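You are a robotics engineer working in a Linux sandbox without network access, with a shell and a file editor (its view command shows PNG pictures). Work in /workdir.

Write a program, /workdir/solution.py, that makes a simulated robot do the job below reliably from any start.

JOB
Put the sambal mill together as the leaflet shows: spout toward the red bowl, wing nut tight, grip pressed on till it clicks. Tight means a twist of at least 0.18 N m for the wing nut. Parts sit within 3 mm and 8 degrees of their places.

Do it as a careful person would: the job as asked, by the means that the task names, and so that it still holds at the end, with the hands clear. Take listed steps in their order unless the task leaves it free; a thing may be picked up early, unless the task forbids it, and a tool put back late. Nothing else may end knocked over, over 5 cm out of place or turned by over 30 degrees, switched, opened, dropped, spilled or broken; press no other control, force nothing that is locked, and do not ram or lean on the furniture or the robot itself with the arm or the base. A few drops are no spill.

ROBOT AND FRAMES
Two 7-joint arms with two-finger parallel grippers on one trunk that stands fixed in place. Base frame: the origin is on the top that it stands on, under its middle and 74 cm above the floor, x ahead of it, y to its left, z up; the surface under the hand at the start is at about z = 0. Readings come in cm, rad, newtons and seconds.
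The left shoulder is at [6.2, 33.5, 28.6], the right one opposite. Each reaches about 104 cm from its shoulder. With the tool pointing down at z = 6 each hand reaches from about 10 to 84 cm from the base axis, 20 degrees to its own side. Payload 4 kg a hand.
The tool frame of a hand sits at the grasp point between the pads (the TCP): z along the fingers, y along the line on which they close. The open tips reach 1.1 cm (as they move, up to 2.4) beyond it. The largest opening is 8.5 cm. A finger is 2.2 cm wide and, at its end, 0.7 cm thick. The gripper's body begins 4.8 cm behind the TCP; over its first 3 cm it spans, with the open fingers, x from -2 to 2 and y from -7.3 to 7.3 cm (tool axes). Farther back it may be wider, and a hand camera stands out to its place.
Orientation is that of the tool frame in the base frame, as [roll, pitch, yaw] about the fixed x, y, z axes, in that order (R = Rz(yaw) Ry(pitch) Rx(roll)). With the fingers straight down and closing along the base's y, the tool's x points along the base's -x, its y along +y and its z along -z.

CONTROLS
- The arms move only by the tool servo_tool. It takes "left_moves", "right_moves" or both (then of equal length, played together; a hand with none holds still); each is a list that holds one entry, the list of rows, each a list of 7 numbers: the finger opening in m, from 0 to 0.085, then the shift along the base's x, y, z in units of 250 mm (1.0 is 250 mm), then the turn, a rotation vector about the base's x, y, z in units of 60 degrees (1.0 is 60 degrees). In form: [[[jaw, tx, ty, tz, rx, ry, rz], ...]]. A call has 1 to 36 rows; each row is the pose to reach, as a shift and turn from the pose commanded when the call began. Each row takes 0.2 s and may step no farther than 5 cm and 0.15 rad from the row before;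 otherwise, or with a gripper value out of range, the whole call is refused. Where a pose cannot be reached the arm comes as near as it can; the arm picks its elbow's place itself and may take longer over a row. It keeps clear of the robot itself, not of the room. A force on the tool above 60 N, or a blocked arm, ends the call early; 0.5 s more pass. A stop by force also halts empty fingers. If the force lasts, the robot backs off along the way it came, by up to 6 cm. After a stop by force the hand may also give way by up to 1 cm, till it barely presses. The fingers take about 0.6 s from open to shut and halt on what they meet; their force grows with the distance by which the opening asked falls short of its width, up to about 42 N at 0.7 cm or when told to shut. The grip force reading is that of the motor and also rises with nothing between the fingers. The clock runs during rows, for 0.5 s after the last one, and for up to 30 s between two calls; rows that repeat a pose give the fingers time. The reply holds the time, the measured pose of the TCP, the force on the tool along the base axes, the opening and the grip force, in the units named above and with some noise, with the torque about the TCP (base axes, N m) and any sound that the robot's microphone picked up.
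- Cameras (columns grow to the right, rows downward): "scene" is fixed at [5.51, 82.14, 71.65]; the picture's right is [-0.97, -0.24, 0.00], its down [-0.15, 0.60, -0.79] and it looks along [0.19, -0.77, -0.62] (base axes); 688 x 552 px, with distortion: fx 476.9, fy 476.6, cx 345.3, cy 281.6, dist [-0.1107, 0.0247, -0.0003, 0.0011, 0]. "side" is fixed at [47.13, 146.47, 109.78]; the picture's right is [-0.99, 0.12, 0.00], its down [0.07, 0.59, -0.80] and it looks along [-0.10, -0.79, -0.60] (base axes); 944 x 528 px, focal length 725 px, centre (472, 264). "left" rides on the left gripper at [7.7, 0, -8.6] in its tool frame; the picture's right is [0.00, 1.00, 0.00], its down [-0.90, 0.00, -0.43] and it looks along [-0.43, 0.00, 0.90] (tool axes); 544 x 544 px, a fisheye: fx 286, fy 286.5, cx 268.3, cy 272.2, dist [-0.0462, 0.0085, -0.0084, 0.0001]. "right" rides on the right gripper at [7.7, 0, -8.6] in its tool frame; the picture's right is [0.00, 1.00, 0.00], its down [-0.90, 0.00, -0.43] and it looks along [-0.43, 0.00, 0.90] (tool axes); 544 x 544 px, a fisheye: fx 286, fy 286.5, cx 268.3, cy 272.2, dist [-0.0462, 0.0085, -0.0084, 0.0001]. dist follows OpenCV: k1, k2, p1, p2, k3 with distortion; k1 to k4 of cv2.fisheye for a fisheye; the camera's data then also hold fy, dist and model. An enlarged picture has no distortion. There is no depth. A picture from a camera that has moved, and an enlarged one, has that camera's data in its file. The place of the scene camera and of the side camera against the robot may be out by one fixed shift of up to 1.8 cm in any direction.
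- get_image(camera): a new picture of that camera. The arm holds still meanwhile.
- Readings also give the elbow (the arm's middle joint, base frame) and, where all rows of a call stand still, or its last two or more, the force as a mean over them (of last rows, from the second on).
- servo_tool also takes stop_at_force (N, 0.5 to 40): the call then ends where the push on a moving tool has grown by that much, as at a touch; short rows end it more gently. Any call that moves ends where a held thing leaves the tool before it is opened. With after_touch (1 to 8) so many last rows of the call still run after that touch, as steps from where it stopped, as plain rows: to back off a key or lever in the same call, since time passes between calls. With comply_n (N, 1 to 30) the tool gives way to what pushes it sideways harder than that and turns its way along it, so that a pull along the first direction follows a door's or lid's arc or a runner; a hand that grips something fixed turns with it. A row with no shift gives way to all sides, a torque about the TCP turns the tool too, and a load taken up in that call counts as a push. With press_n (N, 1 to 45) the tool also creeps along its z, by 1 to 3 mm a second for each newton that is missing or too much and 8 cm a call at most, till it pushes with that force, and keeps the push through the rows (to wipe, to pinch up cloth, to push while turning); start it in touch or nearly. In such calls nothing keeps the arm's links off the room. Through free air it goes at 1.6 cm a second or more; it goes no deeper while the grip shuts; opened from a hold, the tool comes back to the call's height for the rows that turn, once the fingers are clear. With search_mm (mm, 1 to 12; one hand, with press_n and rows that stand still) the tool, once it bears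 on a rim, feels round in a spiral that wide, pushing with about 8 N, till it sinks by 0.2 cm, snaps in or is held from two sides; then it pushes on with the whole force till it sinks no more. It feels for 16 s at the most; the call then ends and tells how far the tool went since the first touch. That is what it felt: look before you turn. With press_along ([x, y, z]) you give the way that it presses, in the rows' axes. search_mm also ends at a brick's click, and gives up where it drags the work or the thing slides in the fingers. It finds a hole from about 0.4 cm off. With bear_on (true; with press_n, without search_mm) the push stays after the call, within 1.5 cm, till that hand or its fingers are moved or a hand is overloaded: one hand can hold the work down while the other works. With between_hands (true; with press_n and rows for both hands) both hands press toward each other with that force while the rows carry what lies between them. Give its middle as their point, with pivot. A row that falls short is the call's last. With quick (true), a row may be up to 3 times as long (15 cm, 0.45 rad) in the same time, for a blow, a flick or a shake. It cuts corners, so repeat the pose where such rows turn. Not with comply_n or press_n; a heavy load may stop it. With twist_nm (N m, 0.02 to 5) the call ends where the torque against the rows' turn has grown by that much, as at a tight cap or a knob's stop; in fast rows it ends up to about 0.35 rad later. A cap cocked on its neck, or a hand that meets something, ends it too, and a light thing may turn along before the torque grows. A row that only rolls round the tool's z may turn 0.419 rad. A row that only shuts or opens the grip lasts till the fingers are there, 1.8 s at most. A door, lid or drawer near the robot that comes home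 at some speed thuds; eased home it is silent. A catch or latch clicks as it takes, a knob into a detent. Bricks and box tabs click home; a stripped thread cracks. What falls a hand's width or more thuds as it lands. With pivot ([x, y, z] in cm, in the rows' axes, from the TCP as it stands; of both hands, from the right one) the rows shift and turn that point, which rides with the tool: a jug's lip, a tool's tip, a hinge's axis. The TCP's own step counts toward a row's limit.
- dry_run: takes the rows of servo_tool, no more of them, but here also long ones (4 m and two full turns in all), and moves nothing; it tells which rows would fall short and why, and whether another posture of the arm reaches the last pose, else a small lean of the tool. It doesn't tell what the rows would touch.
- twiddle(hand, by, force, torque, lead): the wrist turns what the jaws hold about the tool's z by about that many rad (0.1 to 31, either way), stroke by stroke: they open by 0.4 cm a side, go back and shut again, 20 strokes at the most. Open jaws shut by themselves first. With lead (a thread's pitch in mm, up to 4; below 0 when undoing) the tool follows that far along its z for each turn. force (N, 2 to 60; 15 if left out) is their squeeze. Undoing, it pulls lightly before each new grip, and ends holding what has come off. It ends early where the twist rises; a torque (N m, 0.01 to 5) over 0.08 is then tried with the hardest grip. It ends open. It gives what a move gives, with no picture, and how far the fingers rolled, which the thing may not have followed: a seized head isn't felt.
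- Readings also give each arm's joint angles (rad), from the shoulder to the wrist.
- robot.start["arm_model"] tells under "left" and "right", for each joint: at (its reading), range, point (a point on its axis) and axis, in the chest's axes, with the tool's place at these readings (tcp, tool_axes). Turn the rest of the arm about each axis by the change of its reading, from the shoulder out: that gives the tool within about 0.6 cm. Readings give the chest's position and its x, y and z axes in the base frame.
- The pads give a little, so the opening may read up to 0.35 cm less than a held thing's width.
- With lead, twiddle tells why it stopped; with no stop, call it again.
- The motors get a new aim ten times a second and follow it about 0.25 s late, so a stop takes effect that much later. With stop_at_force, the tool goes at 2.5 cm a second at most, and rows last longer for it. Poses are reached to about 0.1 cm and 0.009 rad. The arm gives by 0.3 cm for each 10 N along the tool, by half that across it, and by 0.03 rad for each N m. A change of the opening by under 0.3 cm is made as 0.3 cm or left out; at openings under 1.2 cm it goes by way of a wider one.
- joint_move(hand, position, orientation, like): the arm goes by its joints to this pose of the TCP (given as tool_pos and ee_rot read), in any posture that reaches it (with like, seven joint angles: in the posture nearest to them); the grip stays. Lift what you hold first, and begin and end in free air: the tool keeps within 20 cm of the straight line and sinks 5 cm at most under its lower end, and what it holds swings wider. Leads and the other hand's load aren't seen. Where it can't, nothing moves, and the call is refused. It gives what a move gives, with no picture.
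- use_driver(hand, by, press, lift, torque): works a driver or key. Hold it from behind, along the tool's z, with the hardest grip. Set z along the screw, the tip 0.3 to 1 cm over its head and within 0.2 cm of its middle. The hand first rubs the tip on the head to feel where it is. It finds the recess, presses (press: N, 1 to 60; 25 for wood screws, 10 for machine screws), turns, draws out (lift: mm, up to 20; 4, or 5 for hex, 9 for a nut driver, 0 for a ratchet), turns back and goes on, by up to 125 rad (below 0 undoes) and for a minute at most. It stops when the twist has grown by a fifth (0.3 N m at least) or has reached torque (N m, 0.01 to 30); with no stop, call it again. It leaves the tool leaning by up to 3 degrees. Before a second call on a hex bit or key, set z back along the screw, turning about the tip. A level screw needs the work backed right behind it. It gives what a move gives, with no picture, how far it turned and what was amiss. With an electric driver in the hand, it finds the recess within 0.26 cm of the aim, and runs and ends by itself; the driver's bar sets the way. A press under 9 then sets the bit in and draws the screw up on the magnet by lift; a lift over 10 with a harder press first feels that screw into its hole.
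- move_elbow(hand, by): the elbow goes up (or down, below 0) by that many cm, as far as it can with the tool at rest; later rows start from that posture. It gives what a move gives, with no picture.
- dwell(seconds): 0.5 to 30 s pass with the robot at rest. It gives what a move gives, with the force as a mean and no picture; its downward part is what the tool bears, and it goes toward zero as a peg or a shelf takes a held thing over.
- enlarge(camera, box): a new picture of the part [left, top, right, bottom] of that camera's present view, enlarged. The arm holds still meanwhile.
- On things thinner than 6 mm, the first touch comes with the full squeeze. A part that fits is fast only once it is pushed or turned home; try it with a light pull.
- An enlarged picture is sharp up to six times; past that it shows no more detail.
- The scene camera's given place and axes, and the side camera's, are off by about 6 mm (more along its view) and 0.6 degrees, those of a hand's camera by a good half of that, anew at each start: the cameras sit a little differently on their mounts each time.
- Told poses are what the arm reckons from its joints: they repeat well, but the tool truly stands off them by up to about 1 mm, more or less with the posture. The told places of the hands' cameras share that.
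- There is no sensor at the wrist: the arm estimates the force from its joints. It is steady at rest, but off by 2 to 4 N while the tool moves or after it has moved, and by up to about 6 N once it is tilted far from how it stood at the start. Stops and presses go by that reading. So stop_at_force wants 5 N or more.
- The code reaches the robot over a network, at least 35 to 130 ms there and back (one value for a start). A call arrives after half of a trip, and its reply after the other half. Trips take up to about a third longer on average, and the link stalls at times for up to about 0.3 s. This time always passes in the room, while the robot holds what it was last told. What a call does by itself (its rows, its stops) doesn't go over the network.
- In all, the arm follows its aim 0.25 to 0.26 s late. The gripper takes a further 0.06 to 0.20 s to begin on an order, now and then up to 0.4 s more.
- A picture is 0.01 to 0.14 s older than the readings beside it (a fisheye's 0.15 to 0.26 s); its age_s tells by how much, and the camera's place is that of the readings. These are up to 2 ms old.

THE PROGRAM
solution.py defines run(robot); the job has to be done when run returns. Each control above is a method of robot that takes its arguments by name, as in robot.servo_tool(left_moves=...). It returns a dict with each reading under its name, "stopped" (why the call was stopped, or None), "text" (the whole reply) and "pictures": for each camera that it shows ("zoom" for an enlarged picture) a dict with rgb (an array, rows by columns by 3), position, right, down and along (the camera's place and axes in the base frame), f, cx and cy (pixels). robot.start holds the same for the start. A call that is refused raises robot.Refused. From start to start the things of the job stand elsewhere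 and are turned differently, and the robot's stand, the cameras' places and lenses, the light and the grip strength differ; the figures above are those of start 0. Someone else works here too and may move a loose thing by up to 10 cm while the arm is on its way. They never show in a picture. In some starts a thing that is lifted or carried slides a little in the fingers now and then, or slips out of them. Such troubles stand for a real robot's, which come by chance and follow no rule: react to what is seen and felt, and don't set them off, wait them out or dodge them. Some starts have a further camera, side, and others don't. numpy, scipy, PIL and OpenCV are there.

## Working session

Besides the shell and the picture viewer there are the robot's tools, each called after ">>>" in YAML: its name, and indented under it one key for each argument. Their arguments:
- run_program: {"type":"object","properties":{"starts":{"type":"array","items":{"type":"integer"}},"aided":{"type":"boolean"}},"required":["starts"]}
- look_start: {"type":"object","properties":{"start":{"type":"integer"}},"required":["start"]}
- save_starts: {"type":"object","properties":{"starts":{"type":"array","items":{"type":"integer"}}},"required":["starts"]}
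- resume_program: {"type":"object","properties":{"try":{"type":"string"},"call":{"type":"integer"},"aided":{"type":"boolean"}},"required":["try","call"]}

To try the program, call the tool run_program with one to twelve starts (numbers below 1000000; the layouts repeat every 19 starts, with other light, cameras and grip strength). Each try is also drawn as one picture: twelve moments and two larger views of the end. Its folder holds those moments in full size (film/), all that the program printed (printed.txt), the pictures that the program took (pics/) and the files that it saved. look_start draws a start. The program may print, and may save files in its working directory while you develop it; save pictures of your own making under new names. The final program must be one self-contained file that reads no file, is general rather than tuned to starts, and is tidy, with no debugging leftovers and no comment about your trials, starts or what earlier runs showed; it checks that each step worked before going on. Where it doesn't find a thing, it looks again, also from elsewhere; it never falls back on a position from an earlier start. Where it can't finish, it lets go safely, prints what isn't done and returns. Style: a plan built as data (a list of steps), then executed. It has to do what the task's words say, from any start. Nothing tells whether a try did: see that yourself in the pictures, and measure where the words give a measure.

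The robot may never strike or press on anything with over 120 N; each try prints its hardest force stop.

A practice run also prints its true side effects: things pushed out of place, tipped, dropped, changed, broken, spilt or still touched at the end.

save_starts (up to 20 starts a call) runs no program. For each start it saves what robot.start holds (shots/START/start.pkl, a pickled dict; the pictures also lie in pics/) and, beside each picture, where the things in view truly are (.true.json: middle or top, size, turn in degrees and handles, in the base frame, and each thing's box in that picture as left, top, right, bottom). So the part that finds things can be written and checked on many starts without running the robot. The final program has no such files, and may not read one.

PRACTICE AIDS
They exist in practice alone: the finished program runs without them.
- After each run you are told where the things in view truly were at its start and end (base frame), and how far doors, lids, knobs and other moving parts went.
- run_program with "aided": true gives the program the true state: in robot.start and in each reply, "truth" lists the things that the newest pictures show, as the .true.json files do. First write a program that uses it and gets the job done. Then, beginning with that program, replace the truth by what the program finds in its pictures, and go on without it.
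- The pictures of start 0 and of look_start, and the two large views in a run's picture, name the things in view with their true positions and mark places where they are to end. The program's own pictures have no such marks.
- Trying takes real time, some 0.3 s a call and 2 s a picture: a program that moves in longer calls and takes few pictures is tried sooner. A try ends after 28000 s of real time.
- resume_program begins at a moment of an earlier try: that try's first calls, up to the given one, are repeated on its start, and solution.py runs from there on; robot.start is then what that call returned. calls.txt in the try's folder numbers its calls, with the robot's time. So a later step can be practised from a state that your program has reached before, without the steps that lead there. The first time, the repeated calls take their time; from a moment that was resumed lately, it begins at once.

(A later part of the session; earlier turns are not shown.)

```bash
cd /workdir; cat src/00_head.py src/10_geom.py src/30_shapes.py src/40_parts.py
```

```text
"""Assemble the sambal mill as its leaflet shows.

The hand cameras find the mill and its parts by fitting edge models. Each part
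is then picked up, measured in the fingers, lined up with the spindle (or the
crank pin), lowered until it is seated, and checked. The job is the list PLAN
near the end of this file. Lengths are in cm, angles in rad, poses are 4x4.
"""
import itertools
from dataclasses import dataclass, field

import cv2
import numpy as np
from scipy import ndimage
from scipy.sparse import csgraph
from scipy.spatial.transform import Rotation

DEG = np.pi / 180
UP = np.array([0.0, 0.0, 1.0])


class Trouble(Exception):
    """A step did not work out; it may be tried again."""


class NoWay(Trouble):
    """An arm cannot get to where it should."""


# ---------------------------------------------------------------- geometry

def frame(at=(0, 0, 0), yaw=0.0, pitch=0.0, roll=0.0):
    pose = np.eye(4)
    pose[:3, :3] = Rotation.from_euler("xyz", [roll, pitch, yaw]).as_matrix()
    pose[:3, 3] = at
    return pose


def inverse(pose):
    return np.linalg.inv(pose)


def shifted(pose, by):
    pose = pose.copy()
    pose[..., :3, 3] += by
    return pose


def nudged(pose, step):
    """The pose shifted by step[:3] and turned in place by step[3:], in its parent's axes."""
    pose = shifted(pose, step[:3])
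    pose[:3, :3] = Rotation.from_rotvec(step[3:]).as_matrix() @ pose[:3, :3]
    return pose


def difference(start, goal):
    """The step that nudges start onto goal."""
    turn = Rotation.from_matrix(goal[:3, :3] @ start[:3, :3].T).as_rotvec()
    return np.r_[goal[:3, 3] - start[:3, 3], turn]


def apply(pose, points):
    if np.ndim(points) == 1:
        return pose[..., :3, :3] @ points + pose[..., :3, 3]
    return np.asarray(points, float) @ np.swapaxes(pose[..., :3, :3], -1, -2) + pose[..., None, :3, 3]


def unit(v):
    return v / np.maximum(np.linalg.norm(v, axis=-1, keepdims=True), 1e-9)


def wrap(angle, period=2 * np.pi):
    return (angle + period / 2) % period - period / 2


def yaw_of(pose):
    return np.arctan2(pose[1, 0], pose[0, 0])


def tilt_of(pose):
    return np.arccos(np.clip(pose[2, 2], -1, 1))


def pointing_down(at, yaw, lean=0.0, roll=0.0):
    """A tool pose with the camera side toward yaw and the wrist leaning to that side by lean."""
    return frame(at, yaw, lean) @ frame(roll=np.pi + roll)


def along(a, b, count):
    return np.linspace(np.asarray(a, float), np.asarray(b, float), count)


def balls(centres, radius):
    centres = np.asarray(centres, float).reshape(-1, 3)
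    return np.c_[centres, np.full(len(centres), radius)]


def carry(pose, balls):
    return np.c_[apply(pose, balls[:, :3]), balls[:, 3]]


def grid(xs, ys, zs):
    return list(itertools.product(xs, ys, zs))


# ---------------------------------------------------------------- obstacles
# An obstacle is a function that gives the signed distance of points from it.

def _outside(gaps):
    return np.linalg.norm(np.maximum(gaps, 0), axis=-1) + np.minimum(gaps.max(axis=-1), 0)


def box(pose, low, high):
    middle, half = (np.add(high, low) / 2, np.subtract(high, low) / 2)
    return lambda p: _outside(np.abs((p - pose[:3, 3]) @ pose[:3, :3] - middle) - half)


def drum(pose, radius, bottom, top, bore=-np.inf):
    def distance(p):
        p = (p - pose[:3, 3]) @ pose[:3, :3]
        out = np.hypot(p[..., 0], p[..., 1])
        return _outside(np.stack([np.maximum(out - radius, bore - out),
                                  np.abs(p[..., 2] - (top + bottom) / 2) - (top - bottom) / 2], -1))
    return distance


def rod_distance(p, a, b):
    t = np.clip(np.sum((p - a) * (b - a), -1, keepdims=True)
                / np.maximum(np.sum((b - a) ** 2, -1, keepdims=True), 1e-9), 0, 1)
    return np.linalg.norm(p - a - t * (b - a), axis=-1)


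def rod(a, b, radius):
    return lambda p: rod_distance(p, np.asarray(a, float), np.asarray(b, float)) - radius


def wall(point, normal):
    return lambda p: (p - point) @ normal


def padded(obstacle, margin):
    return lambda p: obstacle(p) - margin


TRUNK = [drum(frame(), 5.3, 0, 4.8), drum(frame(), 3.8, 0, 9),
         box(frame(), (-11, -2.9, 7.8), (6.4, 2.9, 10.5)),
         rod((0, 0, 10), (-16, 0, 71), 2.2), rod((-16, 0, 71), (-11, 0, 85), 8)]
TRUNK_BALLS = np.vstack([balls([(0, 0, 1), (0, 0, 3.5)], 5.4), balls(along((-9, 0, 9), (4.5, 0, 9), 5), 3.4),
                         balls(along((0, 0, 10), (-16, 0, 71), 18), 2.6)])


# ---------------------------------------------------------------- edge models
# Edges are arrays of short segments, each a pair of points.

def strokes(corners, step):
    points = [along(a, b, 2 + int(np.linalg.norm(b - a) / step)) for a, b in zip(corners, corners[1:])]
    return np.vstack([np.stack([line[:-1], line[1:]], 1) for line in points])


def ring(radius, z, sides, step):
    count = sides or max(32, int(2 * np.pi * radius / step))
    angles = (np.arange(count + 1) + 0.5) * 2 * np.pi / count
    radius = radius / np.cos(np.pi / count)
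    corners = np.c_[radius * np.cos(angles), radius * np.sin(angles), np.full(count + 1, z)]
    return strokes(corners, step) if sides else np.stack([corners[:-1], corners[1:]], 1)


class Solid:
    """A body made from a closed flat outline; a hole counts as a little wider, a body as narrower."""
    CELL = 0.02

    def __init__(self, outline, at=None):
        self.outline = np.array(outline, float)
        self.place = frame() if at is None else at
        self.home = inverse(self.place)
        self.corner = self.outline.min(axis=0) - 4 * self.CELL
        cells = np.round((self.outline - self.corner) / self.CELL).astype(np.int32)
        filled = cv2.fillPoly(np.zeros(cells.max(axis=0)[::-1] + 5, np.uint8), [cells], 1)
        self.filled = np.array([change(filled, np.ones((5, 5), np.uint8)) for change in (cv2.erode, cv2.dilate)], bool)

    def covers(self, across, up, hole):
        column, row = (np.clip((value - low) / self.CELL + 0.5, 0, size - 1).astype(int)
                       for value, low, size in zip((across, up), self.corner, self.filled.shape[::-1]))
        return self.filled[int(hole), row, column]


class Turned(Solid):
    """A (radius, height) outline swept round z: smoothly, or as a polygon with a flat toward x.

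    The corners listed in soft are rounded, and notch is half the width of an opening toward x.
    """

    def __init__(self, outline, sides=0, at=None, soft=(), notch=0.0):
        super().__init__([(radius or -0.1, z) for radius, z in outline], at)
        self.sides, self.soft, self.notch = sides, soft, notch

    def in_notch(self, p):
        return (p[..., 0] > 0) & (np.abs(p[..., 1]) < self.notch)

    def holds(self, points, hole=False):
        p = apply(self.home, points)
        radius = np.hypot(p[..., 0], p[..., 1])
        if self.sides:
            radius = radius * np.cos(wrap(np.arctan2(p[..., 1], p[..., 0]), 2 * np.pi / self.sides))
        return self.covers(radius, p[..., 2], hole) & ~self.in_notch(p)

    def edges(self, eye, step):
        """The creases, and the outline as seen from the eye."""
        x, y, z = apply(self.home, eye)
        found = []
        for k, (r0, z0) in enumerate(self.outline):
            (r_, z_), (r1, z1) = self.outline[k - 1], self.outline[(k + 1) % len(self.outline)]
            if r0 > 0:
                line = ring(r0, z0, self.sides, step)
                out = line.mean(axis=1)[:, :2] @ (x, y) / r0 - r0
                facing = ((z0 - z_) * out - (r0 - r_) * (z - z0)) * ((z1 - z0) * out - (r1 - r0) * (z - z0))
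                found.append(line[facing < 0] if k in self.soft else line)
            if min(r0, r1) <= 0 or z0 == z1:
                continue
            if self.sides:
                angles = (np.arange(self.sides) + 0.5) * 2 * np.pi / self.sides
                r0, r1 = np.array([r0, r1]) / np.cos(np.pi / self.sides)
            else:
                lean = (r0 + (r1 - r0) / (z1 - z0) * (z - z0)) / max(np.hypot(x, y), 1e-6)
                angles = np.arctan2(y, x) + np.arccos(lean) * np.array([-1, 1]) if abs(lean) < 1 else ()
            found += [strokes(np.array([(r0 * np.cos(a), r0 * np.sin(a), z0),
                                        (r1 * np.cos(a), r1 * np.sin(a), z1)]), step) for a in angles]
        found = np.vstack(found)
        return apply(self.place, found[~self.in_notch(found.mean(axis=1))])


class Slab(Solid):
    """An (x, z) outline that reaches from y = near to y = far."""

    def __init__(self, outline, near, far, at=None):
        super().__init__(outline, at)
        self.near, self.far = near, far

    def holds(self, points, hole=False):
        p = apply(self.home, points)
        between = np.abs(2 * p[..., 1] - self.near - self.far) < abs(self.far - self.near) - 4 * self.CELL
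        return between & self.covers(p[..., 0], p[..., 2], hole)

    def edges(self, eye, step):
        faces = np.array([np.insert(self.outline, 1, y, axis=1) for y in (self.near, self.far)])
        lines = [np.vstack([face, face[:1]]) for face in faces] + list(faces.swapaxes(0, 1))
        return apply(self.place, np.vstack([strokes(line, step) for line in lines]))


def tube(inner, outer, bottom, top, **options):
    return Turned([(inner, bottom), (outer, bottom), (outer, top), (inner, top)], **options)


def block(low, high):
    (x0, y0, z0), (x1, y1, z1) = low, high
    return Slab([(x0, z0), (x1, z0), (x1, z1), (x0, z1)], y0, y1)


@dataclass
class Shape:
    solids: list
    holes: list = field(default_factory=list)     # solids cut out of the others
    plain: list = field(default_factory=list)     # solids that hide edges but show none

    def edge_points(self, eye, step):
        """Points on the edges and the edges' directions there."""
        found = np.vstack([solid.edges(eye, step) for solid in self.solids + self.holes])
        return found.mean(axis=1), unit(found[:, 1] - found[:, 0])

    def hides(self, points, eye):
        steps = np.r_[np.arange(0.04, 0.6, 0.06), np.arange(0.6, 6, 0.13), np.arange(6, 22, 0.3)]
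        path = points[:, None] + unit(eye - points)[:, None] * steps[:, None]
        inside = np.any([solid.holds(path) for solid in self.solids + self.plain], axis=0)
        for hole in self.holes:
            inside &= ~hole.holds(path, True)
        return inside.any(axis=1)


# ---------------------------------------------------------------- the mill and its parts
# Each thing's frame lies on its axis, at its underside. The mill's y points at the bowl.

@dataclass(eq=False)
class Thing:
    name: str
    shape: Shape
    bulk: list               # drums (x, radius, bottom, top, perhaps a bore) that enclose it
    period: float = 0.0      # the turn about z after which it is the same; 0 if it is round

    def obstacles(self, pose):
        return [drum(pose @ frame((x, 0, 0)), *size) for x, *size in self.bulk]

    def balls(self):
        return np.array([(x, 0, (bottom + top) / 2, np.hypot(radius, (top - bottom) / 2))
                         for x, radius, bottom, top, *_ in self.bulk])

    def outline(self):
        """Points round the thing."""
        return np.array([(x + radius * np.cos(a), radius * np.sin(a), z) for x, radius, bottom, top, *_ in self.bulk
                         for z in (bottom, top) for a in np.arange(8) * np.pi / 4])

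    def turns(self, step=15 * DEG):
        """The turns about z that leave it as it is."""
        return np.arange(0, 2 * np.pi - 1e-6, self.period or step)


@dataclass(eq=False)
class Part(Thing):
    holds: list = None
    spare_holds: list = ()   # good only for moving it to a better place


@dataclass
class Hold:
    tool: np.ndarray         # in the part's frame
    width: float
    cost: float


def holds(at, width, yaws, lean=0, roll=0, back=0.0, aside=0.0, cost=0.0):
    """Holds that touch the point at with the pads' point back from the tips and aside from the middle."""
    return [Hold(pointing_down(at, yaw * DEG, lean * DEG, roll * DEG) @ frame((-aside, 0, back - fingertip(width))),
                 width, cost) for yaw in yaws]


def leaning(at, width, yaws, leans=(18, -18, 32, -32, -46, -58), cost=0.3):
    """Holds that lean either way, with the lower corner of the fingertips just beside the point at."""
    return [hold for lean in leans for yaw in yaws
            for hold in holds(apply(frame(at, yaw * DEG), (0.25 / np.tan(lean * DEG), 0, 0)), width, [yaw], lean,
                              aside=1.1 * np.sign(lean), cost=cost + abs(lean) / 50)]


def turned(some, yaws):
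    """The same holds at other places round the part's axis."""
    return [Hold(frame(yaw=yaw * DEG) @ hold.tool, hold.width, hold.cost) for hold in some for yaw in yaws]


ALL_ROUND = range(0, 360, 15)
SIXTH = 60 * DEG
SPINDLE_TOP = 20.85
CRANK_PIN = np.array([10.0, 0, 0])
HEX_TURN = frame(yaw=np.pi / 2)

MILL = Thing(
    "mill base",
    Shape([block((-5.9, -6.37, 0), (5.9, 6.37, 0.9)), tube(0, 3.4, 4.9, 5.5),
           Turned([(0, 5.5), (0.955, 5.5), (0.955, 7.9), (0.83, 8.1), (0, 8.1)], 6, HEX_TURN),
           Turned([(0, 8.1), (0.4, 8.1), (0.4, 20.62), (0.24, SPINDLE_TOP), (0, SPINDLE_TOP)], soft=(2,))]
          + [tube(0, 0.48, 0.9, 1.36, sides=6, at=frame(at, np.pi / 2)) for at in grid((-4.7, 4.7), (-5.32, 5.32), [0])],
          plain=[Turned([(0, 0.9), (3.3, 0.9), (1.9, 2.2), (1.9, 4.9), (0, 4.9)])]),
    [(0, 8.7, 0, 1.4), (0, 3.4, 0, 5.5), (0, 1.1, 0, 8.1), (0, 0.4, 0, SPINDLE_TOP)], np.pi)

BOWL = Thing(
    "red bowl", Shape([Turned([(0, 0), (2.6, 0), (4.0, 1.8), (4.55, 4.1), (4.2, 4.1), (3.7, 1.9), (2.4, 0.4), (0, 0.4)],
                              soft=(2, 5, 6))]),
    [(0, 4.6, 0, 4.1)])

PAN = Part(
    "spouted pan",
    Shape([Turned([(0, 0), (5.26, 0), (5.51, 2.38), (5.26, 2.38), (5.0, 0.36), (0, 0.36)], notch=1.5),
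           block((5.0, -1.33, 0), (9.2, 1.33, 0.34))]
          + [Slab([(5.2, 0), (9.2, 0), (9.2, 1.0), (5.2, 2.3)], 1.33 * y, 1.6 * y) for y in (-1, 1)],
          holes=[tube(0, 1.0, 0, 0.36, sides=6)], plain=[block((-1.5, -1.5, 0), (5.1, 1.5, 0.36))]),
    [(0, 5.5, 0, 2.4, 4.9), (0, 5.3, 0, 0.4), (7.6, 2.3, 0, 2.0)], 2 * np.pi,
    holds((8.4, 0, 0.15), 3.2, [0], 10, aside=1.1) + holds((8.2, 0, 0.15), 3.2, [0], 25, aside=1.1, cost=0.2)
    + turned(holds((0, 5.25, 0.55), 0.4, [0, 180], cost=0.6) + leaning((0, 5.25, 0.55), 0.4, [0, 180], (18, -18), 0.6),
             range(-30, 211, 15)),
    leaning((7.6, 0, 0.15), 3.2, [0, 180])
    + turned(leaning((0, 5.25, 0.55), 0.4, [0, 180], (-32, -46), 0.8), range(-30, 211, 30)))

LOWER_BURR = Part(
    "lower burr", Shape([Turned([(0.45, 0), (2.8, 0), (2.8, 3.0), (1.18, 3.0), (1.18, 2.7), (0.45, 2.7)])]),
    [(0, 2.8, 0, 3.0)], 0.0,
    holds((0, 0, 1.9), 5.5, ALL_ROUND, 39, back=1.0) + holds((0, 0, 1.9), 5.5, ALL_ROUND, -39, back=1.0, cost=0.5),
    holds((0, 0, 0.6), 5.5, ALL_ROUND) + leaning((0, 0, 0.6), 5.5, ALL_ROUND[::2]))

SPACER = Part(
    "brass spacer", Shape([tube(0.45, 1.1, 0, 0.6)]), [(0, 1.1, 0, 0.6)], 0.0,
    holds((0, 0, 0.3), 2.15, ALL_ROUND, 39, back=0.5, aside=0.5) + leaning((0, 0, -0.1), 2.15, ALL_ROUND, (39, -39)),
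    holds((0, 0, 0.12), 2.15, ALL_ROUND) + leaning((0, 0, 0.1), 2.15, ALL_ROUND[::2]))

UPPER_BURR = Part(
    "upper burr",
    Shape([Turned([(0, 0), (2.8, 0), (2.8, 1.6), (2.255, 1.6), (2.255, 2.4), (1.25, 2.4), (1.25, 7.8), (0, 7.8)]),
           tube(0, 0.805, 7.8, 9.4, sides=6)], holes=[tube(0, 0.45, 0, 9.4)]),
    [(0, 2.8, 0, 2.4), (0, 1.25, 2.4, 6), (0, 1.25, 6, 9.4)], SIXTH,
    holds((0, 0, 5.6), 2.5, ALL_ROUND) + leaning((0, 0, 4.8), 2.5, ALL_ROUND, (32, -32, -50, -70)))

HOPPER = Part(
    "hopper",
    Shape([Turned([(2.35, 0), (2.71, 0), (2.71, 2.0), (4.82, 5.3), (4.82, 5.8), (4.51, 5.8), (4.51, 5.3), (2.35, 2.1)])]),
    [(0, 2.8, 0, 2.0), (0, 3.9, 2.0, 3.8), (0, 4.82, 3.8, 5.8)], 0.0,
    turned(holds((0, -3.6, 3.8), 0.7, [0], roll=28) + holds((0, -3.6, 3.8), 0.7, [180], roll=-28), ALL_ROUND))

CRANK = Part(
    "crank",
    Shape([tube(0, 1.54, 0, 1.6), block((1.0, -0.7, 0), (9.5, 0.7, 1.0)), tube(0, 1.18, 0, 1.0, at=frame(CRANK_PIN)),
           Turned([(0, 1.0), (0.4, 1.0), (0.4, 2.82), (0.29, 3.0), (0, 3.0)], at=frame(CRANK_PIN), soft=(2,))],
          holes=[tube(0, 0.842, 0, 1.6, sides=6)]),
    [(0, 1.55, 0, 1.6), *[(x, 0.95, 0, 1.0) for x in np.arange(2, 9, 1.3)], (10, 1.2, 0, 1.0), (10, 0.4, 0, 3.0)],
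    2 * np.pi,
    holds((0, 0, 0.15), 3.1, [0, 180]) + holds((0, 0, 0.15), 3.1, [-20, 20, 160, 200], cost=0.3)
    + leaning((0, 0, 0.15), 3.1, [0, 180], (18, -18, 32, -32)),
    leaning((4.8, 0, 0.15), 1.6, [0, 180]) + leaning((0, 0, 0.15), 3.1, [-20, 20, 160, 200], cost=0.6)
    + leaning((10, 0, 1.15), 0.8, ALL_ROUND[::2], cost=1.5))

WASHER = Part(
    "nylon washer", Shape([tube(0.45, 1.46, 0, 0.9)]), [(0, 1.46, 0, 0.9)], 0.0,
    holds((0, 0, 0.15), 2.9, ALL_ROUND), leaning((0, 0, 0.15), 2.9, ALL_ROUND[::2]))

WING = [(0.8, 0.17), (1.6, 0.4), (2.02, 1.77), (1.85, 2.08), (1.18, 2.08), (0.78, 1.4)]
NUT = Part(
    "wing nut", Shape([tube(0.43, 0.9, 0, 1.4)] + [Slab(WING, -0.17, 0.17, frame(yaw=yaw)) for yaw in (0, np.pi)]),
    [(0, 0.9, 0, 1.4), (-1.4, 0.65, 0, 2.1), (1.4, 0.65, 0, 2.1)], np.pi,
    holds((0, 0, 0.3), 1.8, [0, 180]),
    leaning((0, 0, 0.15), 1.8, [0, 180, -20, 20, 160, 200]) + leaning((0, 0, 0.6), 4.0, [90, 270], cost=0.8))

GRIP = Part(
    "crank grip",
    Shape([Turned([(0, 0), (1.18, 0), (1.19, 2.0), (1.5, 4.54), (1.26, 5.55), (1.0, 5.8), (0, 5.8)], soft=(2, 3, 4, 5))]),
    [(0, 1.2, 0, 2.8), (0, 1.5, 2.8, 5.8)], 0.0,
    holds((0, 0, 2.9), 3.0, ALL_ROUND) + leaning((0, 0, 3.2), 3.0, ALL_ROUND, (18, -18, 32, -32)),
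    leaning((0, 0, 3.2), 3.0, ALL_ROUND, (-46, -58, -70)))

PARTS = [PAN, LOWER_BURR, SPACER, UPPER_BURR, HOPPER, CRANK, WASHER, NUT, GRIP]

PEG_BOARD = Thing(
    "peg board", Shape([block((-5.5, -2.5, 0), (5.5, 2.5, 0.7))]),
    [(-2.8, 3.7, 0, 0.7), (2.8, 3.7, 0, 0.7), (-2.8, 0.7, 0, 1.6), (2.8, 0.7, 0, 1.6)], np.pi)

LEAFLET = Thing("leaflet", Shape([Slab([(0, 0.1), (14.9, 26.4), (14.95, 26.4)], -21, 21)]), [], 2 * np.pi)
```

```bash
cd /workdir; ls runs | tail -30; cat src/20_arm.py src/50_views.py
```

```text
008_start3
008_start4
008_start5
008_start6
008_start7
008_start8
009_start11
009_start12
009_start13
009_start14
009_start15
009_start16
009_start17
009_start18
010_start0
011_start0
012_start0
013_start0
014_start0
015_start0
016_start0
017_start0
017_start14
017_start2
017_start3
017_start7
018_start0
018_start14
018_start3
018_start7
# ---------------------------------------------------------------- arm and gripper shape

OPEN = 8.5


def fingertip(opening):
    """How far the fingertips reach beyond the TCP."""
    return np.sqrt(5.75 ** 2 - (opening / 2 - 0.57) ** 2) - 3.3


def finger_balls(opening):
    """Balls (x, y, z, radius) in the tool frame that fill both fingers and their links."""
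    half, tip = opening / 2, fingertip(opening)
    shut = 0.8 * (1 - opening / OPEN)
    knuckle = (3.06 + 3.15 * np.cos(shut) + 0.61 * np.sin(shut),
               -8.35 + 3.15 * np.sin(shut) - 0.61 * np.cos(shut))
    side = [balls(grid((-0.75, 0, 0.75), [half + 0.35], tip - np.linspace(0.35, 3.4, 6)), 0.37),
            balls(grid((-0.3, 0.3), [half + 0.85], tip - np.array([0.9, 1.9, 2.9])), 0.5)]
    for x in (-1, 1):
        side += [balls(along((1.25 * x, 1.32, -7.75), (0.9 * x, half + 0.75, tip - 4.4), 6), 0.7),
                 balls(along((0.7 * x, half + 2.5, tip - 4.9), (0.7 * x, *knuckle), 5), 0.75)]
    side = np.vstack(side)
    return np.vstack([side, side * (1, -1, 1, 1)])


BODY_BALLS = np.vstack([
    balls(grid([0], (-1.2, 1.2), [-6.2]), 1.5), balls(grid([0], (-2.6, 0, 2.6), [-8.3]), 1.7),
    balls([(2.8 * np.cos(a), 2.8 * np.sin(a), -10.3) for a in np.arange(8) * np.pi / 4], 1.1),
    balls(along((0, 0, -12.7), (0, 0, -23), 5), 3.95), balls([(0, 0, -26.5)], 4.6),
    balls(grid([-4.85], (-1.1, 0, 1.1), (-8.4, -10, -11.6)), 0.7),
    balls([(8.3, 0, -9.8)], 2.15), balls([(5.3, 0, -11.4)], 0.9),
    balls(grid([6.3], (-3, 0, 3), [-14.8]), 2.1)])


def hand_balls(opening, margin=0.5):
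    return np.vstack([finger_balls(opening), BODY_BALLS + (0, 0, 0, margin)])


def _about(axis, angle):
    """Rotation matrices about y (1) or z (2)."""
    i, j = ((2, 0), (0, 1))[axis - 1]
    m = np.zeros(angle.shape + (3, 3))
    m[..., axis, axis] = 1
    m[..., i, i] = m[..., j, j] = np.cos(angle)
    m[..., j, i] = np.sin(angle)
    m[..., i, j] = -np.sin(angle)
    return m


def _zyz(m):
    return np.stack([np.arctan2(m[..., 1, 2], m[..., 0, 2]), np.arccos(np.clip(m[..., 2, 2], -1, 1)),
                     np.arctan2(m[..., 2, 1], -m[..., 2, 0])], -1)


class Arm:
    """The arm as ball joint, hinge and ball joint; sizes come from the robot's own model."""

    def __init__(self, start, side):
        model = start["arm_model"][side]
        chest = frame(start["chest position"])
        chest[:3, :3] = np.array(start["chest axes"]).T
        points, axes = apply(chest, model["point"]), np.array(model["axis"]) @ chest[:3, :3].T
        links = unit(np.array([UP, points[3] - points[1], points[5] - points[3], points[6] - points[5]]))
        self.signs = np.ones(7)
        self.signs[::2] = np.sign(np.sum(links * axes[::2], axis=1))
        self.shoulder = np.r_[points[0, :2], points[1, 2]]
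        self.upper, self.fore = np.linalg.norm(points[[3, 5]] - points[[1, 3]], axis=1)
        self.hand = np.linalg.norm(apply(chest, model["tcp"]) - points[5])
        self.limits = np.array(model["range"])
        self.column = drum(frame(self.shoulder), 5.0, -self.shoulder[2], 6)

    def joints(self, tool, swivel=0.0):
        """Joint angles for tool poses, the elbow swivelled away from its highest place."""
        reach = tool[..., :3, 3] - self.hand * tool[..., :3, 2] - self.shoulder
        line = unit(reach)
        span = np.clip(np.linalg.norm(reach, axis=-1, keepdims=True),
                       self.upper - self.fore + 0.1, self.upper + self.fore - 1e-3)
        out = (self.upper ** 2 + span ** 2 - self.fore ** 2) / (2 * span)
        high = unit(UP - line[..., 2:] * line)
        aside = np.cos(swivel) * high + np.sin(swivel) * np.cross(line, high)
        elbow = out * line + np.sqrt(self.upper ** 2 - out ** 2) * aside
        upper, fore = unit(elbow), unit(span * line - elbow)
        hinge = unit(np.cross(upper, fore))
        first = _zyz(np.stack([np.cross(hinge, upper), hinge, upper], -1))
        first = np.where(np.abs(first[..., 2:]) > np.pi / 2, wrap(first * (1, -1, 1) + (np.pi, 0, np.pi)), first)
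        last = _zyz(np.stack([np.cross(hinge, fore), hinge, fore], -2) @ tool[..., :3, :3] * (-1, -1, 1))
        bend = np.arccos(np.clip(np.sum(upper * fore, -1, keepdims=True), -1, 1))
        return np.concatenate([first, bend, last], -1) * self.signs

    def posture(self, joints):
        """Elbow, wrist and tool pose for joint angles."""
        angles = joints * self.signs
        turn, at, places = np.eye(3), self.shoulder, []
        for k, length in enumerate((self.upper, self.fore, self.hand)):
            turn = turn @ _about(2, angles[..., 2 * k]) @ _about(1, angles[..., 2 * k + 1])
            at = at + length * turn[..., 2]
            places.append(at)
        tool = np.zeros(joints.shape[:-1] + (4, 4))
        tool[..., :3, :3] = turn @ _about(2, angles[..., 6] + np.pi)
        tool[..., :3, 3], tool[..., 3, 3] = at, 1
        return places[0], places[1], tool

    def slack(self, joints):
        """The least distance of a joint from its stops."""
        room = np.minimum(joints - self.limits[:, 0], self.limits[:, 1] - joints)
        room[..., 3::2] = np.minimum(room[..., 3::2], np.abs(joints[..., 3::2]) - 0.3)
        return room.min(axis=-1)

    def balls(self, joints, opening):
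        """Balls in the base frame that cover the arm and its hand."""
        elbow, wrist, tool = self.posture(joints)
        return np.vstack([balls(along(self.shoulder * (1, 1, 0), self.shoulder, 7), 5.0),
                          balls(along(self.shoulder, elbow, 9), 6.0), balls(along(elbow, wrist, 8), 5.5),
                          carry(tool, hand_balls(opening, 0.1))])

    def obstacles(self, joints):
        elbow, wrist, tool = self.posture(joints)
        return [self.column, rod(self.shoulder, elbow, 7), rod(elbow, wrist, 6.5),
                rod(wrist, tool[:3, 3], 5), rod(apply(tool, (2, 0, -14)), apply(tool, (2, 0, -6)), 9.5)]

    def clearance(self, joints, carried, obstacles):
        """The least gap between the arm, with the balls that ride on its tool, and the obstacles."""
        elbow, wrist, tool = self.posture(joints)
        riding = apply(tool, carried[:, :3])
        share = np.linspace(0, 1, 6)[:, None]
        links = np.concatenate([self.shoulder + (0.4 + 0.6 * share) * (elbow - self.shoulder)[..., None, :],
                                elbow[..., None, :] + share * (wrist - elbow)[..., None, :]], -2)
        centres = np.concatenate([riding, links], -2)
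        radii = np.r_[carried[:, 3], np.full(6, 8.0), np.linspace(8.5, 6.5, 6)]
        gaps = [(obstacle(centres) - radii).min(axis=-1) for obstacle in obstacles]
        own = np.minimum(self.column(riding), rod_distance(riding, self.shoulder, elbow[..., None, :]) - 5.5)
        return np.min(gaps + [(own - carried[:, 3]).min(axis=-1) - 1.0], axis=0)


# ---------------------------------------------------------------- pictures

MOUNT = np.array([[0, -0.9026, -0.4305, 7.76], [1, 0, 0, 0], [0, -0.4305, 0.9026, -8.6], [0, 0, 0, 1]])


class Lens:
    """A hand camera; fix is the correction to its told place, in its own axes."""

    def __init__(self, picture):
        self.data = {key: value for key, value in picture.items() if key != "rgb"}
        self.size = picture["rgb"].shape[1::-1]
        self.fix = np.eye(4)


def to_pixels(data, points):
    """Project points given in a camera's own axes."""
    x, y, z = np.moveaxis(points, -1, 0)
    if data.get("model") == "fisheye":
        off = np.maximum(np.hypot(x, y), 1e-9)
        angle = np.minimum(np.arctan2(off, z), 1.3)
        scale = angle * np.polyval(np.r_[data["dist"][::-1], 1], angle ** 2) / off
    else:
        scale = 1 / np.maximum(z, 1e-3)
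    return np.stack([data["f"] * x * scale + data["cx"] - 0.5,
                     data.get("fy", data["f"]) * y * scale + data["cy"] - 0.5], -1)


def in_sight(eye, points, blockers):
    """Which points have none of the balls between them and the eye."""
    rays, centres = points - eye, blockers[:, :3] - eye
    nearest = unit(rays) @ centres.T
    depth = np.clip(nearest, 0, np.linalg.norm(rays, axis=1, keepdims=True) - 0.15)
    return ~np.any(np.sum(centres ** 2, axis=1) - 2 * depth * nearest + depth ** 2 < blockers[:, 3] ** 2, axis=1)


class View:
    """One picture from a hand camera, with the balls that may stand in its way."""

    def __init__(self, picture, lens, opening, others=()):
        self.data, self.lens = picture, lens
        self.rgb = picture["rgb"].astype(np.float32)
        self.told = frame(picture["position"])
        self.told[:3, :3] = Rotation.from_matrix(
            np.array([picture["right"], picture["down"], picture["along"]]).T).as_matrix()
        self.tool = self.told @ inverse(MOUNT)
        own = np.vstack([finger_balls(opening), BODY_BALLS[:13]])
        self.blockers = np.vstack([carry(self.tool, own + (0, 0, 0, 0.06)), *others])
        self._slopes = {}

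    @property
    def pose(self):
        return self.told @ self.lens.fix

    @property
    def eye(self):
        return self.pose[:3, 3]

    def project(self, points, fix=None):
        pose = self.pose if fix is None else self.pose @ fix
        return to_pixels(self.data, (points - pose[:3, 3]) @ pose[:3, :3])

    def pixel_size(self, point):
        """The length that one pixel covers at a point."""
        across = unit(np.cross(point - self.eye, self.pose[:3, 1]))
        return 0.1 / np.linalg.norm(self.project(point + 0.1 * across) - self.project(point))

    def frames(self, pixels, border=3):
        inside = np.all((pixels > border) & (pixels < np.array(self.rgb.shape[1::-1]) - 1 - border), axis=-1)
        if self.data.get("model") == "fisheye":
            inside &= np.hypot(pixels[..., 0] - self.data["cx"], pixels[..., 1] - self.data["cy"]) < self.data["f"]
        return inside

    def shows(self, points):
        """Which points are in the picture and not behind the robot."""
        return self.frames(self.project(points)) & in_sight(self.eye, points, self.blockers)

    def slopes(self, blur):
        """Colour gradients along columns and rows, scaled to read as the height of a step."""
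        blur = round(max(blur, 1.0) * 2) / 2
        if blur not in self._slopes:
            smooth = cv2.GaussianBlur(self.rgb, (0, 0), blur) * float(2.5 * np.hypot(blur, 1) / 8)
            self._slopes[blur] = cv2.Sobel(smooth, cv2.CV_32F, 1, 0), cv2.Sobel(smooth, cv2.CV_32F, 0, 1)
        return self._slopes[blur]


def sample(image, pixels):
    flat = pixels.reshape(-1, 2).astype(np.float32)
    pad = -len(flat) % 1024
    flat = np.vstack([flat, np.zeros((pad, 2), np.float32)]).reshape(-1, 1024, 2)
    values = cv2.remap(image, flat, None, cv2.INTER_LINEAR, borderMode=cv2.BORDER_REPLICATE)
    values = values.reshape((-1,) + image.shape[2:])
    return values[:len(values) - pad].reshape(pixels.shape[:-1] + image.shape[2:])


# ---------------------------------------------------------------- fitting models to pictures

def visible_edges(shape, pose, view, step, screens=()):
    """The model's edge points that the view should show, and their normals in the picture."""
    eye = apply(inverse(pose), view.eye)
    points, directions = shape.edge_points(eye, step)
    keep = view.shows(apply(pose, points))
    points, directions = points[keep], directions[keep]
    keep = ~shape.hides(points, eye)
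    for other, place in screens:
        home = inverse(place)
        keep &= ~other.hides(apply(home @ pose, points), apply(home, view.eye))
    points, directions = points[keep], directions[keep]
    tangents = view.project(apply(pose, points + 0.01 * directions)) - view.project(apply(pose, points))
    return points, unit(tangents)[:, ::-1] * (1, -1)


def edge_strength(view, pixels, normals, blur):
    """How clearly an edge runs through each pixel across the given normal, from 0 to 1."""
    across, down = (sample(image, pixels) for image in view.slopes(blur))
    facing = np.sum((across * normals[..., :1] + down * normals[..., 1:]) ** 2, axis=-1)
    askew = np.sum((across * normals[..., 1:] - down * normals[..., :1]) ** 2, axis=-1)
    return facing / (facing + 6 * askew + 14.0 ** 2)


def search(shape, pose, views, reach, turns=(0.0,), steps=8, screens=(), plane=np.eye(3)):
    """Slide and turn the model in a plane (two axes and its normal); give the best pose and its mean edge strength."""
    ticks = np.linspace(-reach, reach, 2 * steps + 1)
    slides = np.array(grid(ticks, ticks, [0])) @ plane
    best = (0.0, pose)
    for turn in turns:
        turned = nudged(pose, np.r_[0, 0, 0, turn * plane[2]])
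        total, count = np.zeros(len(slides)), 0
        for view in views:
            points, normals = visible_edges(shape, turned, view, max(0.25, reach / steps), screens)
            if len(points):
                points, normals = (column[::1 + len(column) // 160] for column in (points, normals))
                pixels = view.project(apply(turned, points) + slides[:, None])
                blur = 0.4 * reach / steps / view.pixel_size(pose[:3, 3])
                total += (edge_strength(view, pixels, normals, min(blur, 8)) * view.frames(pixels)).sum(axis=1)
                count += len(points)
        score = total.max() / max(count, 20)
        if score > best[0]:
            best = (score, shifted(turned, slides[total.argmax()]))
    return best[1], best[0]


def edges_near(view, pixels, normals, reach):
    """For each point up to three edges along its normal: their offsets and weights."""
    offsets = np.arange(-reach - 1, reach + 2)
    tangents = normals[:, ::-1] * (1, -1)
    spots = (pixels[:, None, None] + normals[:, None, None] * offsets[:, None, None]
             + tangents[:, None, None] * np.array([-3, -1.5, 0, 1.5, 3])[:, None])
    across, down = (sample(image, spots).mean(axis=2) for image in view.slopes(1))
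    height = np.linalg.norm(across * normals[:, None, :1] + down * normals[:, None, 1:], axis=-1)
    askew = np.linalg.norm(across * normals[:, None, 1:] - down * normals[:, None, :1], axis=-1)
    before, here, after = height[:, :-2], height[:, 1:-1], height[:, 2:]
    peak = (here >= before) & (here > after) & (here > 5) & (here > 2 * askew[:, 1:-1])
    place = offsets[1:-1] + 0.5 * (before - after) / np.minimum(before - 2 * here + after, -1e-6)
    order = np.argsort(-here * peak, axis=1)[:, :3]
    weight = peak * here ** 2 / (here ** 2 + 14.0 ** 2)
    return np.take_along_axis(place * peak, order, 1), np.take_along_axis(weight, order, 1)


FLAT = (5, 5, 0, 0, 0, 0.5)


@dataclass
class Fit:
    pose: np.ndarray
    support: float        # the share of the model's visible edges that the pictures bear out
    spread: np.ndarray    # the doubt left in each of the six degrees of freedom
    fixes: list           # for each camera, how it has to be moved in its own axes


def refine(shape, pose, views, doubt=FLAT, slack=0.25, screens=(), camera_doubt=(0,) * 6, anchor=None):
    """Fit the pose to the edges in the views.

    doubt is how far the pose may be off in x, y, z and the three turns (0 holds it fixed), and camera_doubt
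    the same for each camera. An anchor, one of the screens, is taken to be in place and shows the cameras' errors.
    """
    lenses = list(dict.fromkeys(view.lens for view in views))
    doubts = np.r_[doubt, np.tile(camera_doubt, len(lenses))]
    free = np.flatnonzero(doubts)
    state = np.zeros(len(doubts))

    def matches(view, body, width):
        """For each visible edge point: how its pixel moves with the state, and the edges near it."""
        first = 6 + 6 * lenses.index(view.lens)

        def place(state):
            return nudged(pose, state[:6]) if body is shape else anchor[1]

        def project(points, state):
            return view.project(apply(place(state), points), nudged(np.eye(4), state[first:first + 6]))

        size = view.pixel_size(nudged(pose, state[:6])[:3, 3])
        hiding = [screen for screen in [*screens, (shape, nudged(pose, state[:6]))] if screen[0] is not body]
        points, normals = visible_edges(body, place(state), view, max(0.08, 7 * size), hiding)
        if len(points) < 5:
            return None
        pixels, spread = project(points, state), max(width / size / 2, 1.0)
        slopes = [np.sum((project(points, state + 1e-4 * np.eye(len(state))[k]) - pixels) * normals, 1) / 1e-4 for k in free]
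        return (np.array(slopes).T, *edges_near(view, pixels, normals, int(2 * spread) + 2),
                np.full((len(points), 1), spread), np.full((len(points), 1), body is shape))

    for width in slack * np.array([1, 0.4, 0.15, 0]):
        rows = [matches(view, body, width) for view in views for body in [shape] + ([anchor[0]] if anchor else [])]
        if not any(row and row[-1].any() for row in rows):
            return Fit(pose, 0.0, np.array(doubt), [np.eye(4)] * len(lenses))
        slopes, offsets, weights, spread, own = (np.vstack(column) for column in zip(*filter(None, rows)))
        step = np.zeros(len(free))
        for shrink in (1, 1, 0.8, 0.8, 0.6, 0.6):
            misses = offsets - (slopes @ step)[:, None]
            noise = np.maximum(spread * shrink, 0.9)
            belief = weights * np.exp(-0.5 * (misses / noise) ** 2)
            belief = belief / (belief.sum(axis=1, keepdims=True) + 0.15) / noise ** 2
            normal = slopes.T @ (slopes * belief.sum(axis=1, keepdims=True)) + np.diag(doubts[free] ** -2)
            step = np.linalg.solve(normal, slopes.T @ (belief * offsets).sum(axis=1) - state[free] / doubts[free] ** 2)
        state[free] += step
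    left = np.zeros(len(state))
    left[free] = np.sqrt(np.diag(np.linalg.inv(normal)))
    borne_out = np.any((np.abs(misses) < 1.8) & (weights > 0.15), axis=1)
    return Fit(nudged(pose, state[:6]), float(borne_out[own[:, 0]].mean()), left[:6],
               [nudged(np.eye(4), step) for step in state[6:].reshape(-1, 6)])
```

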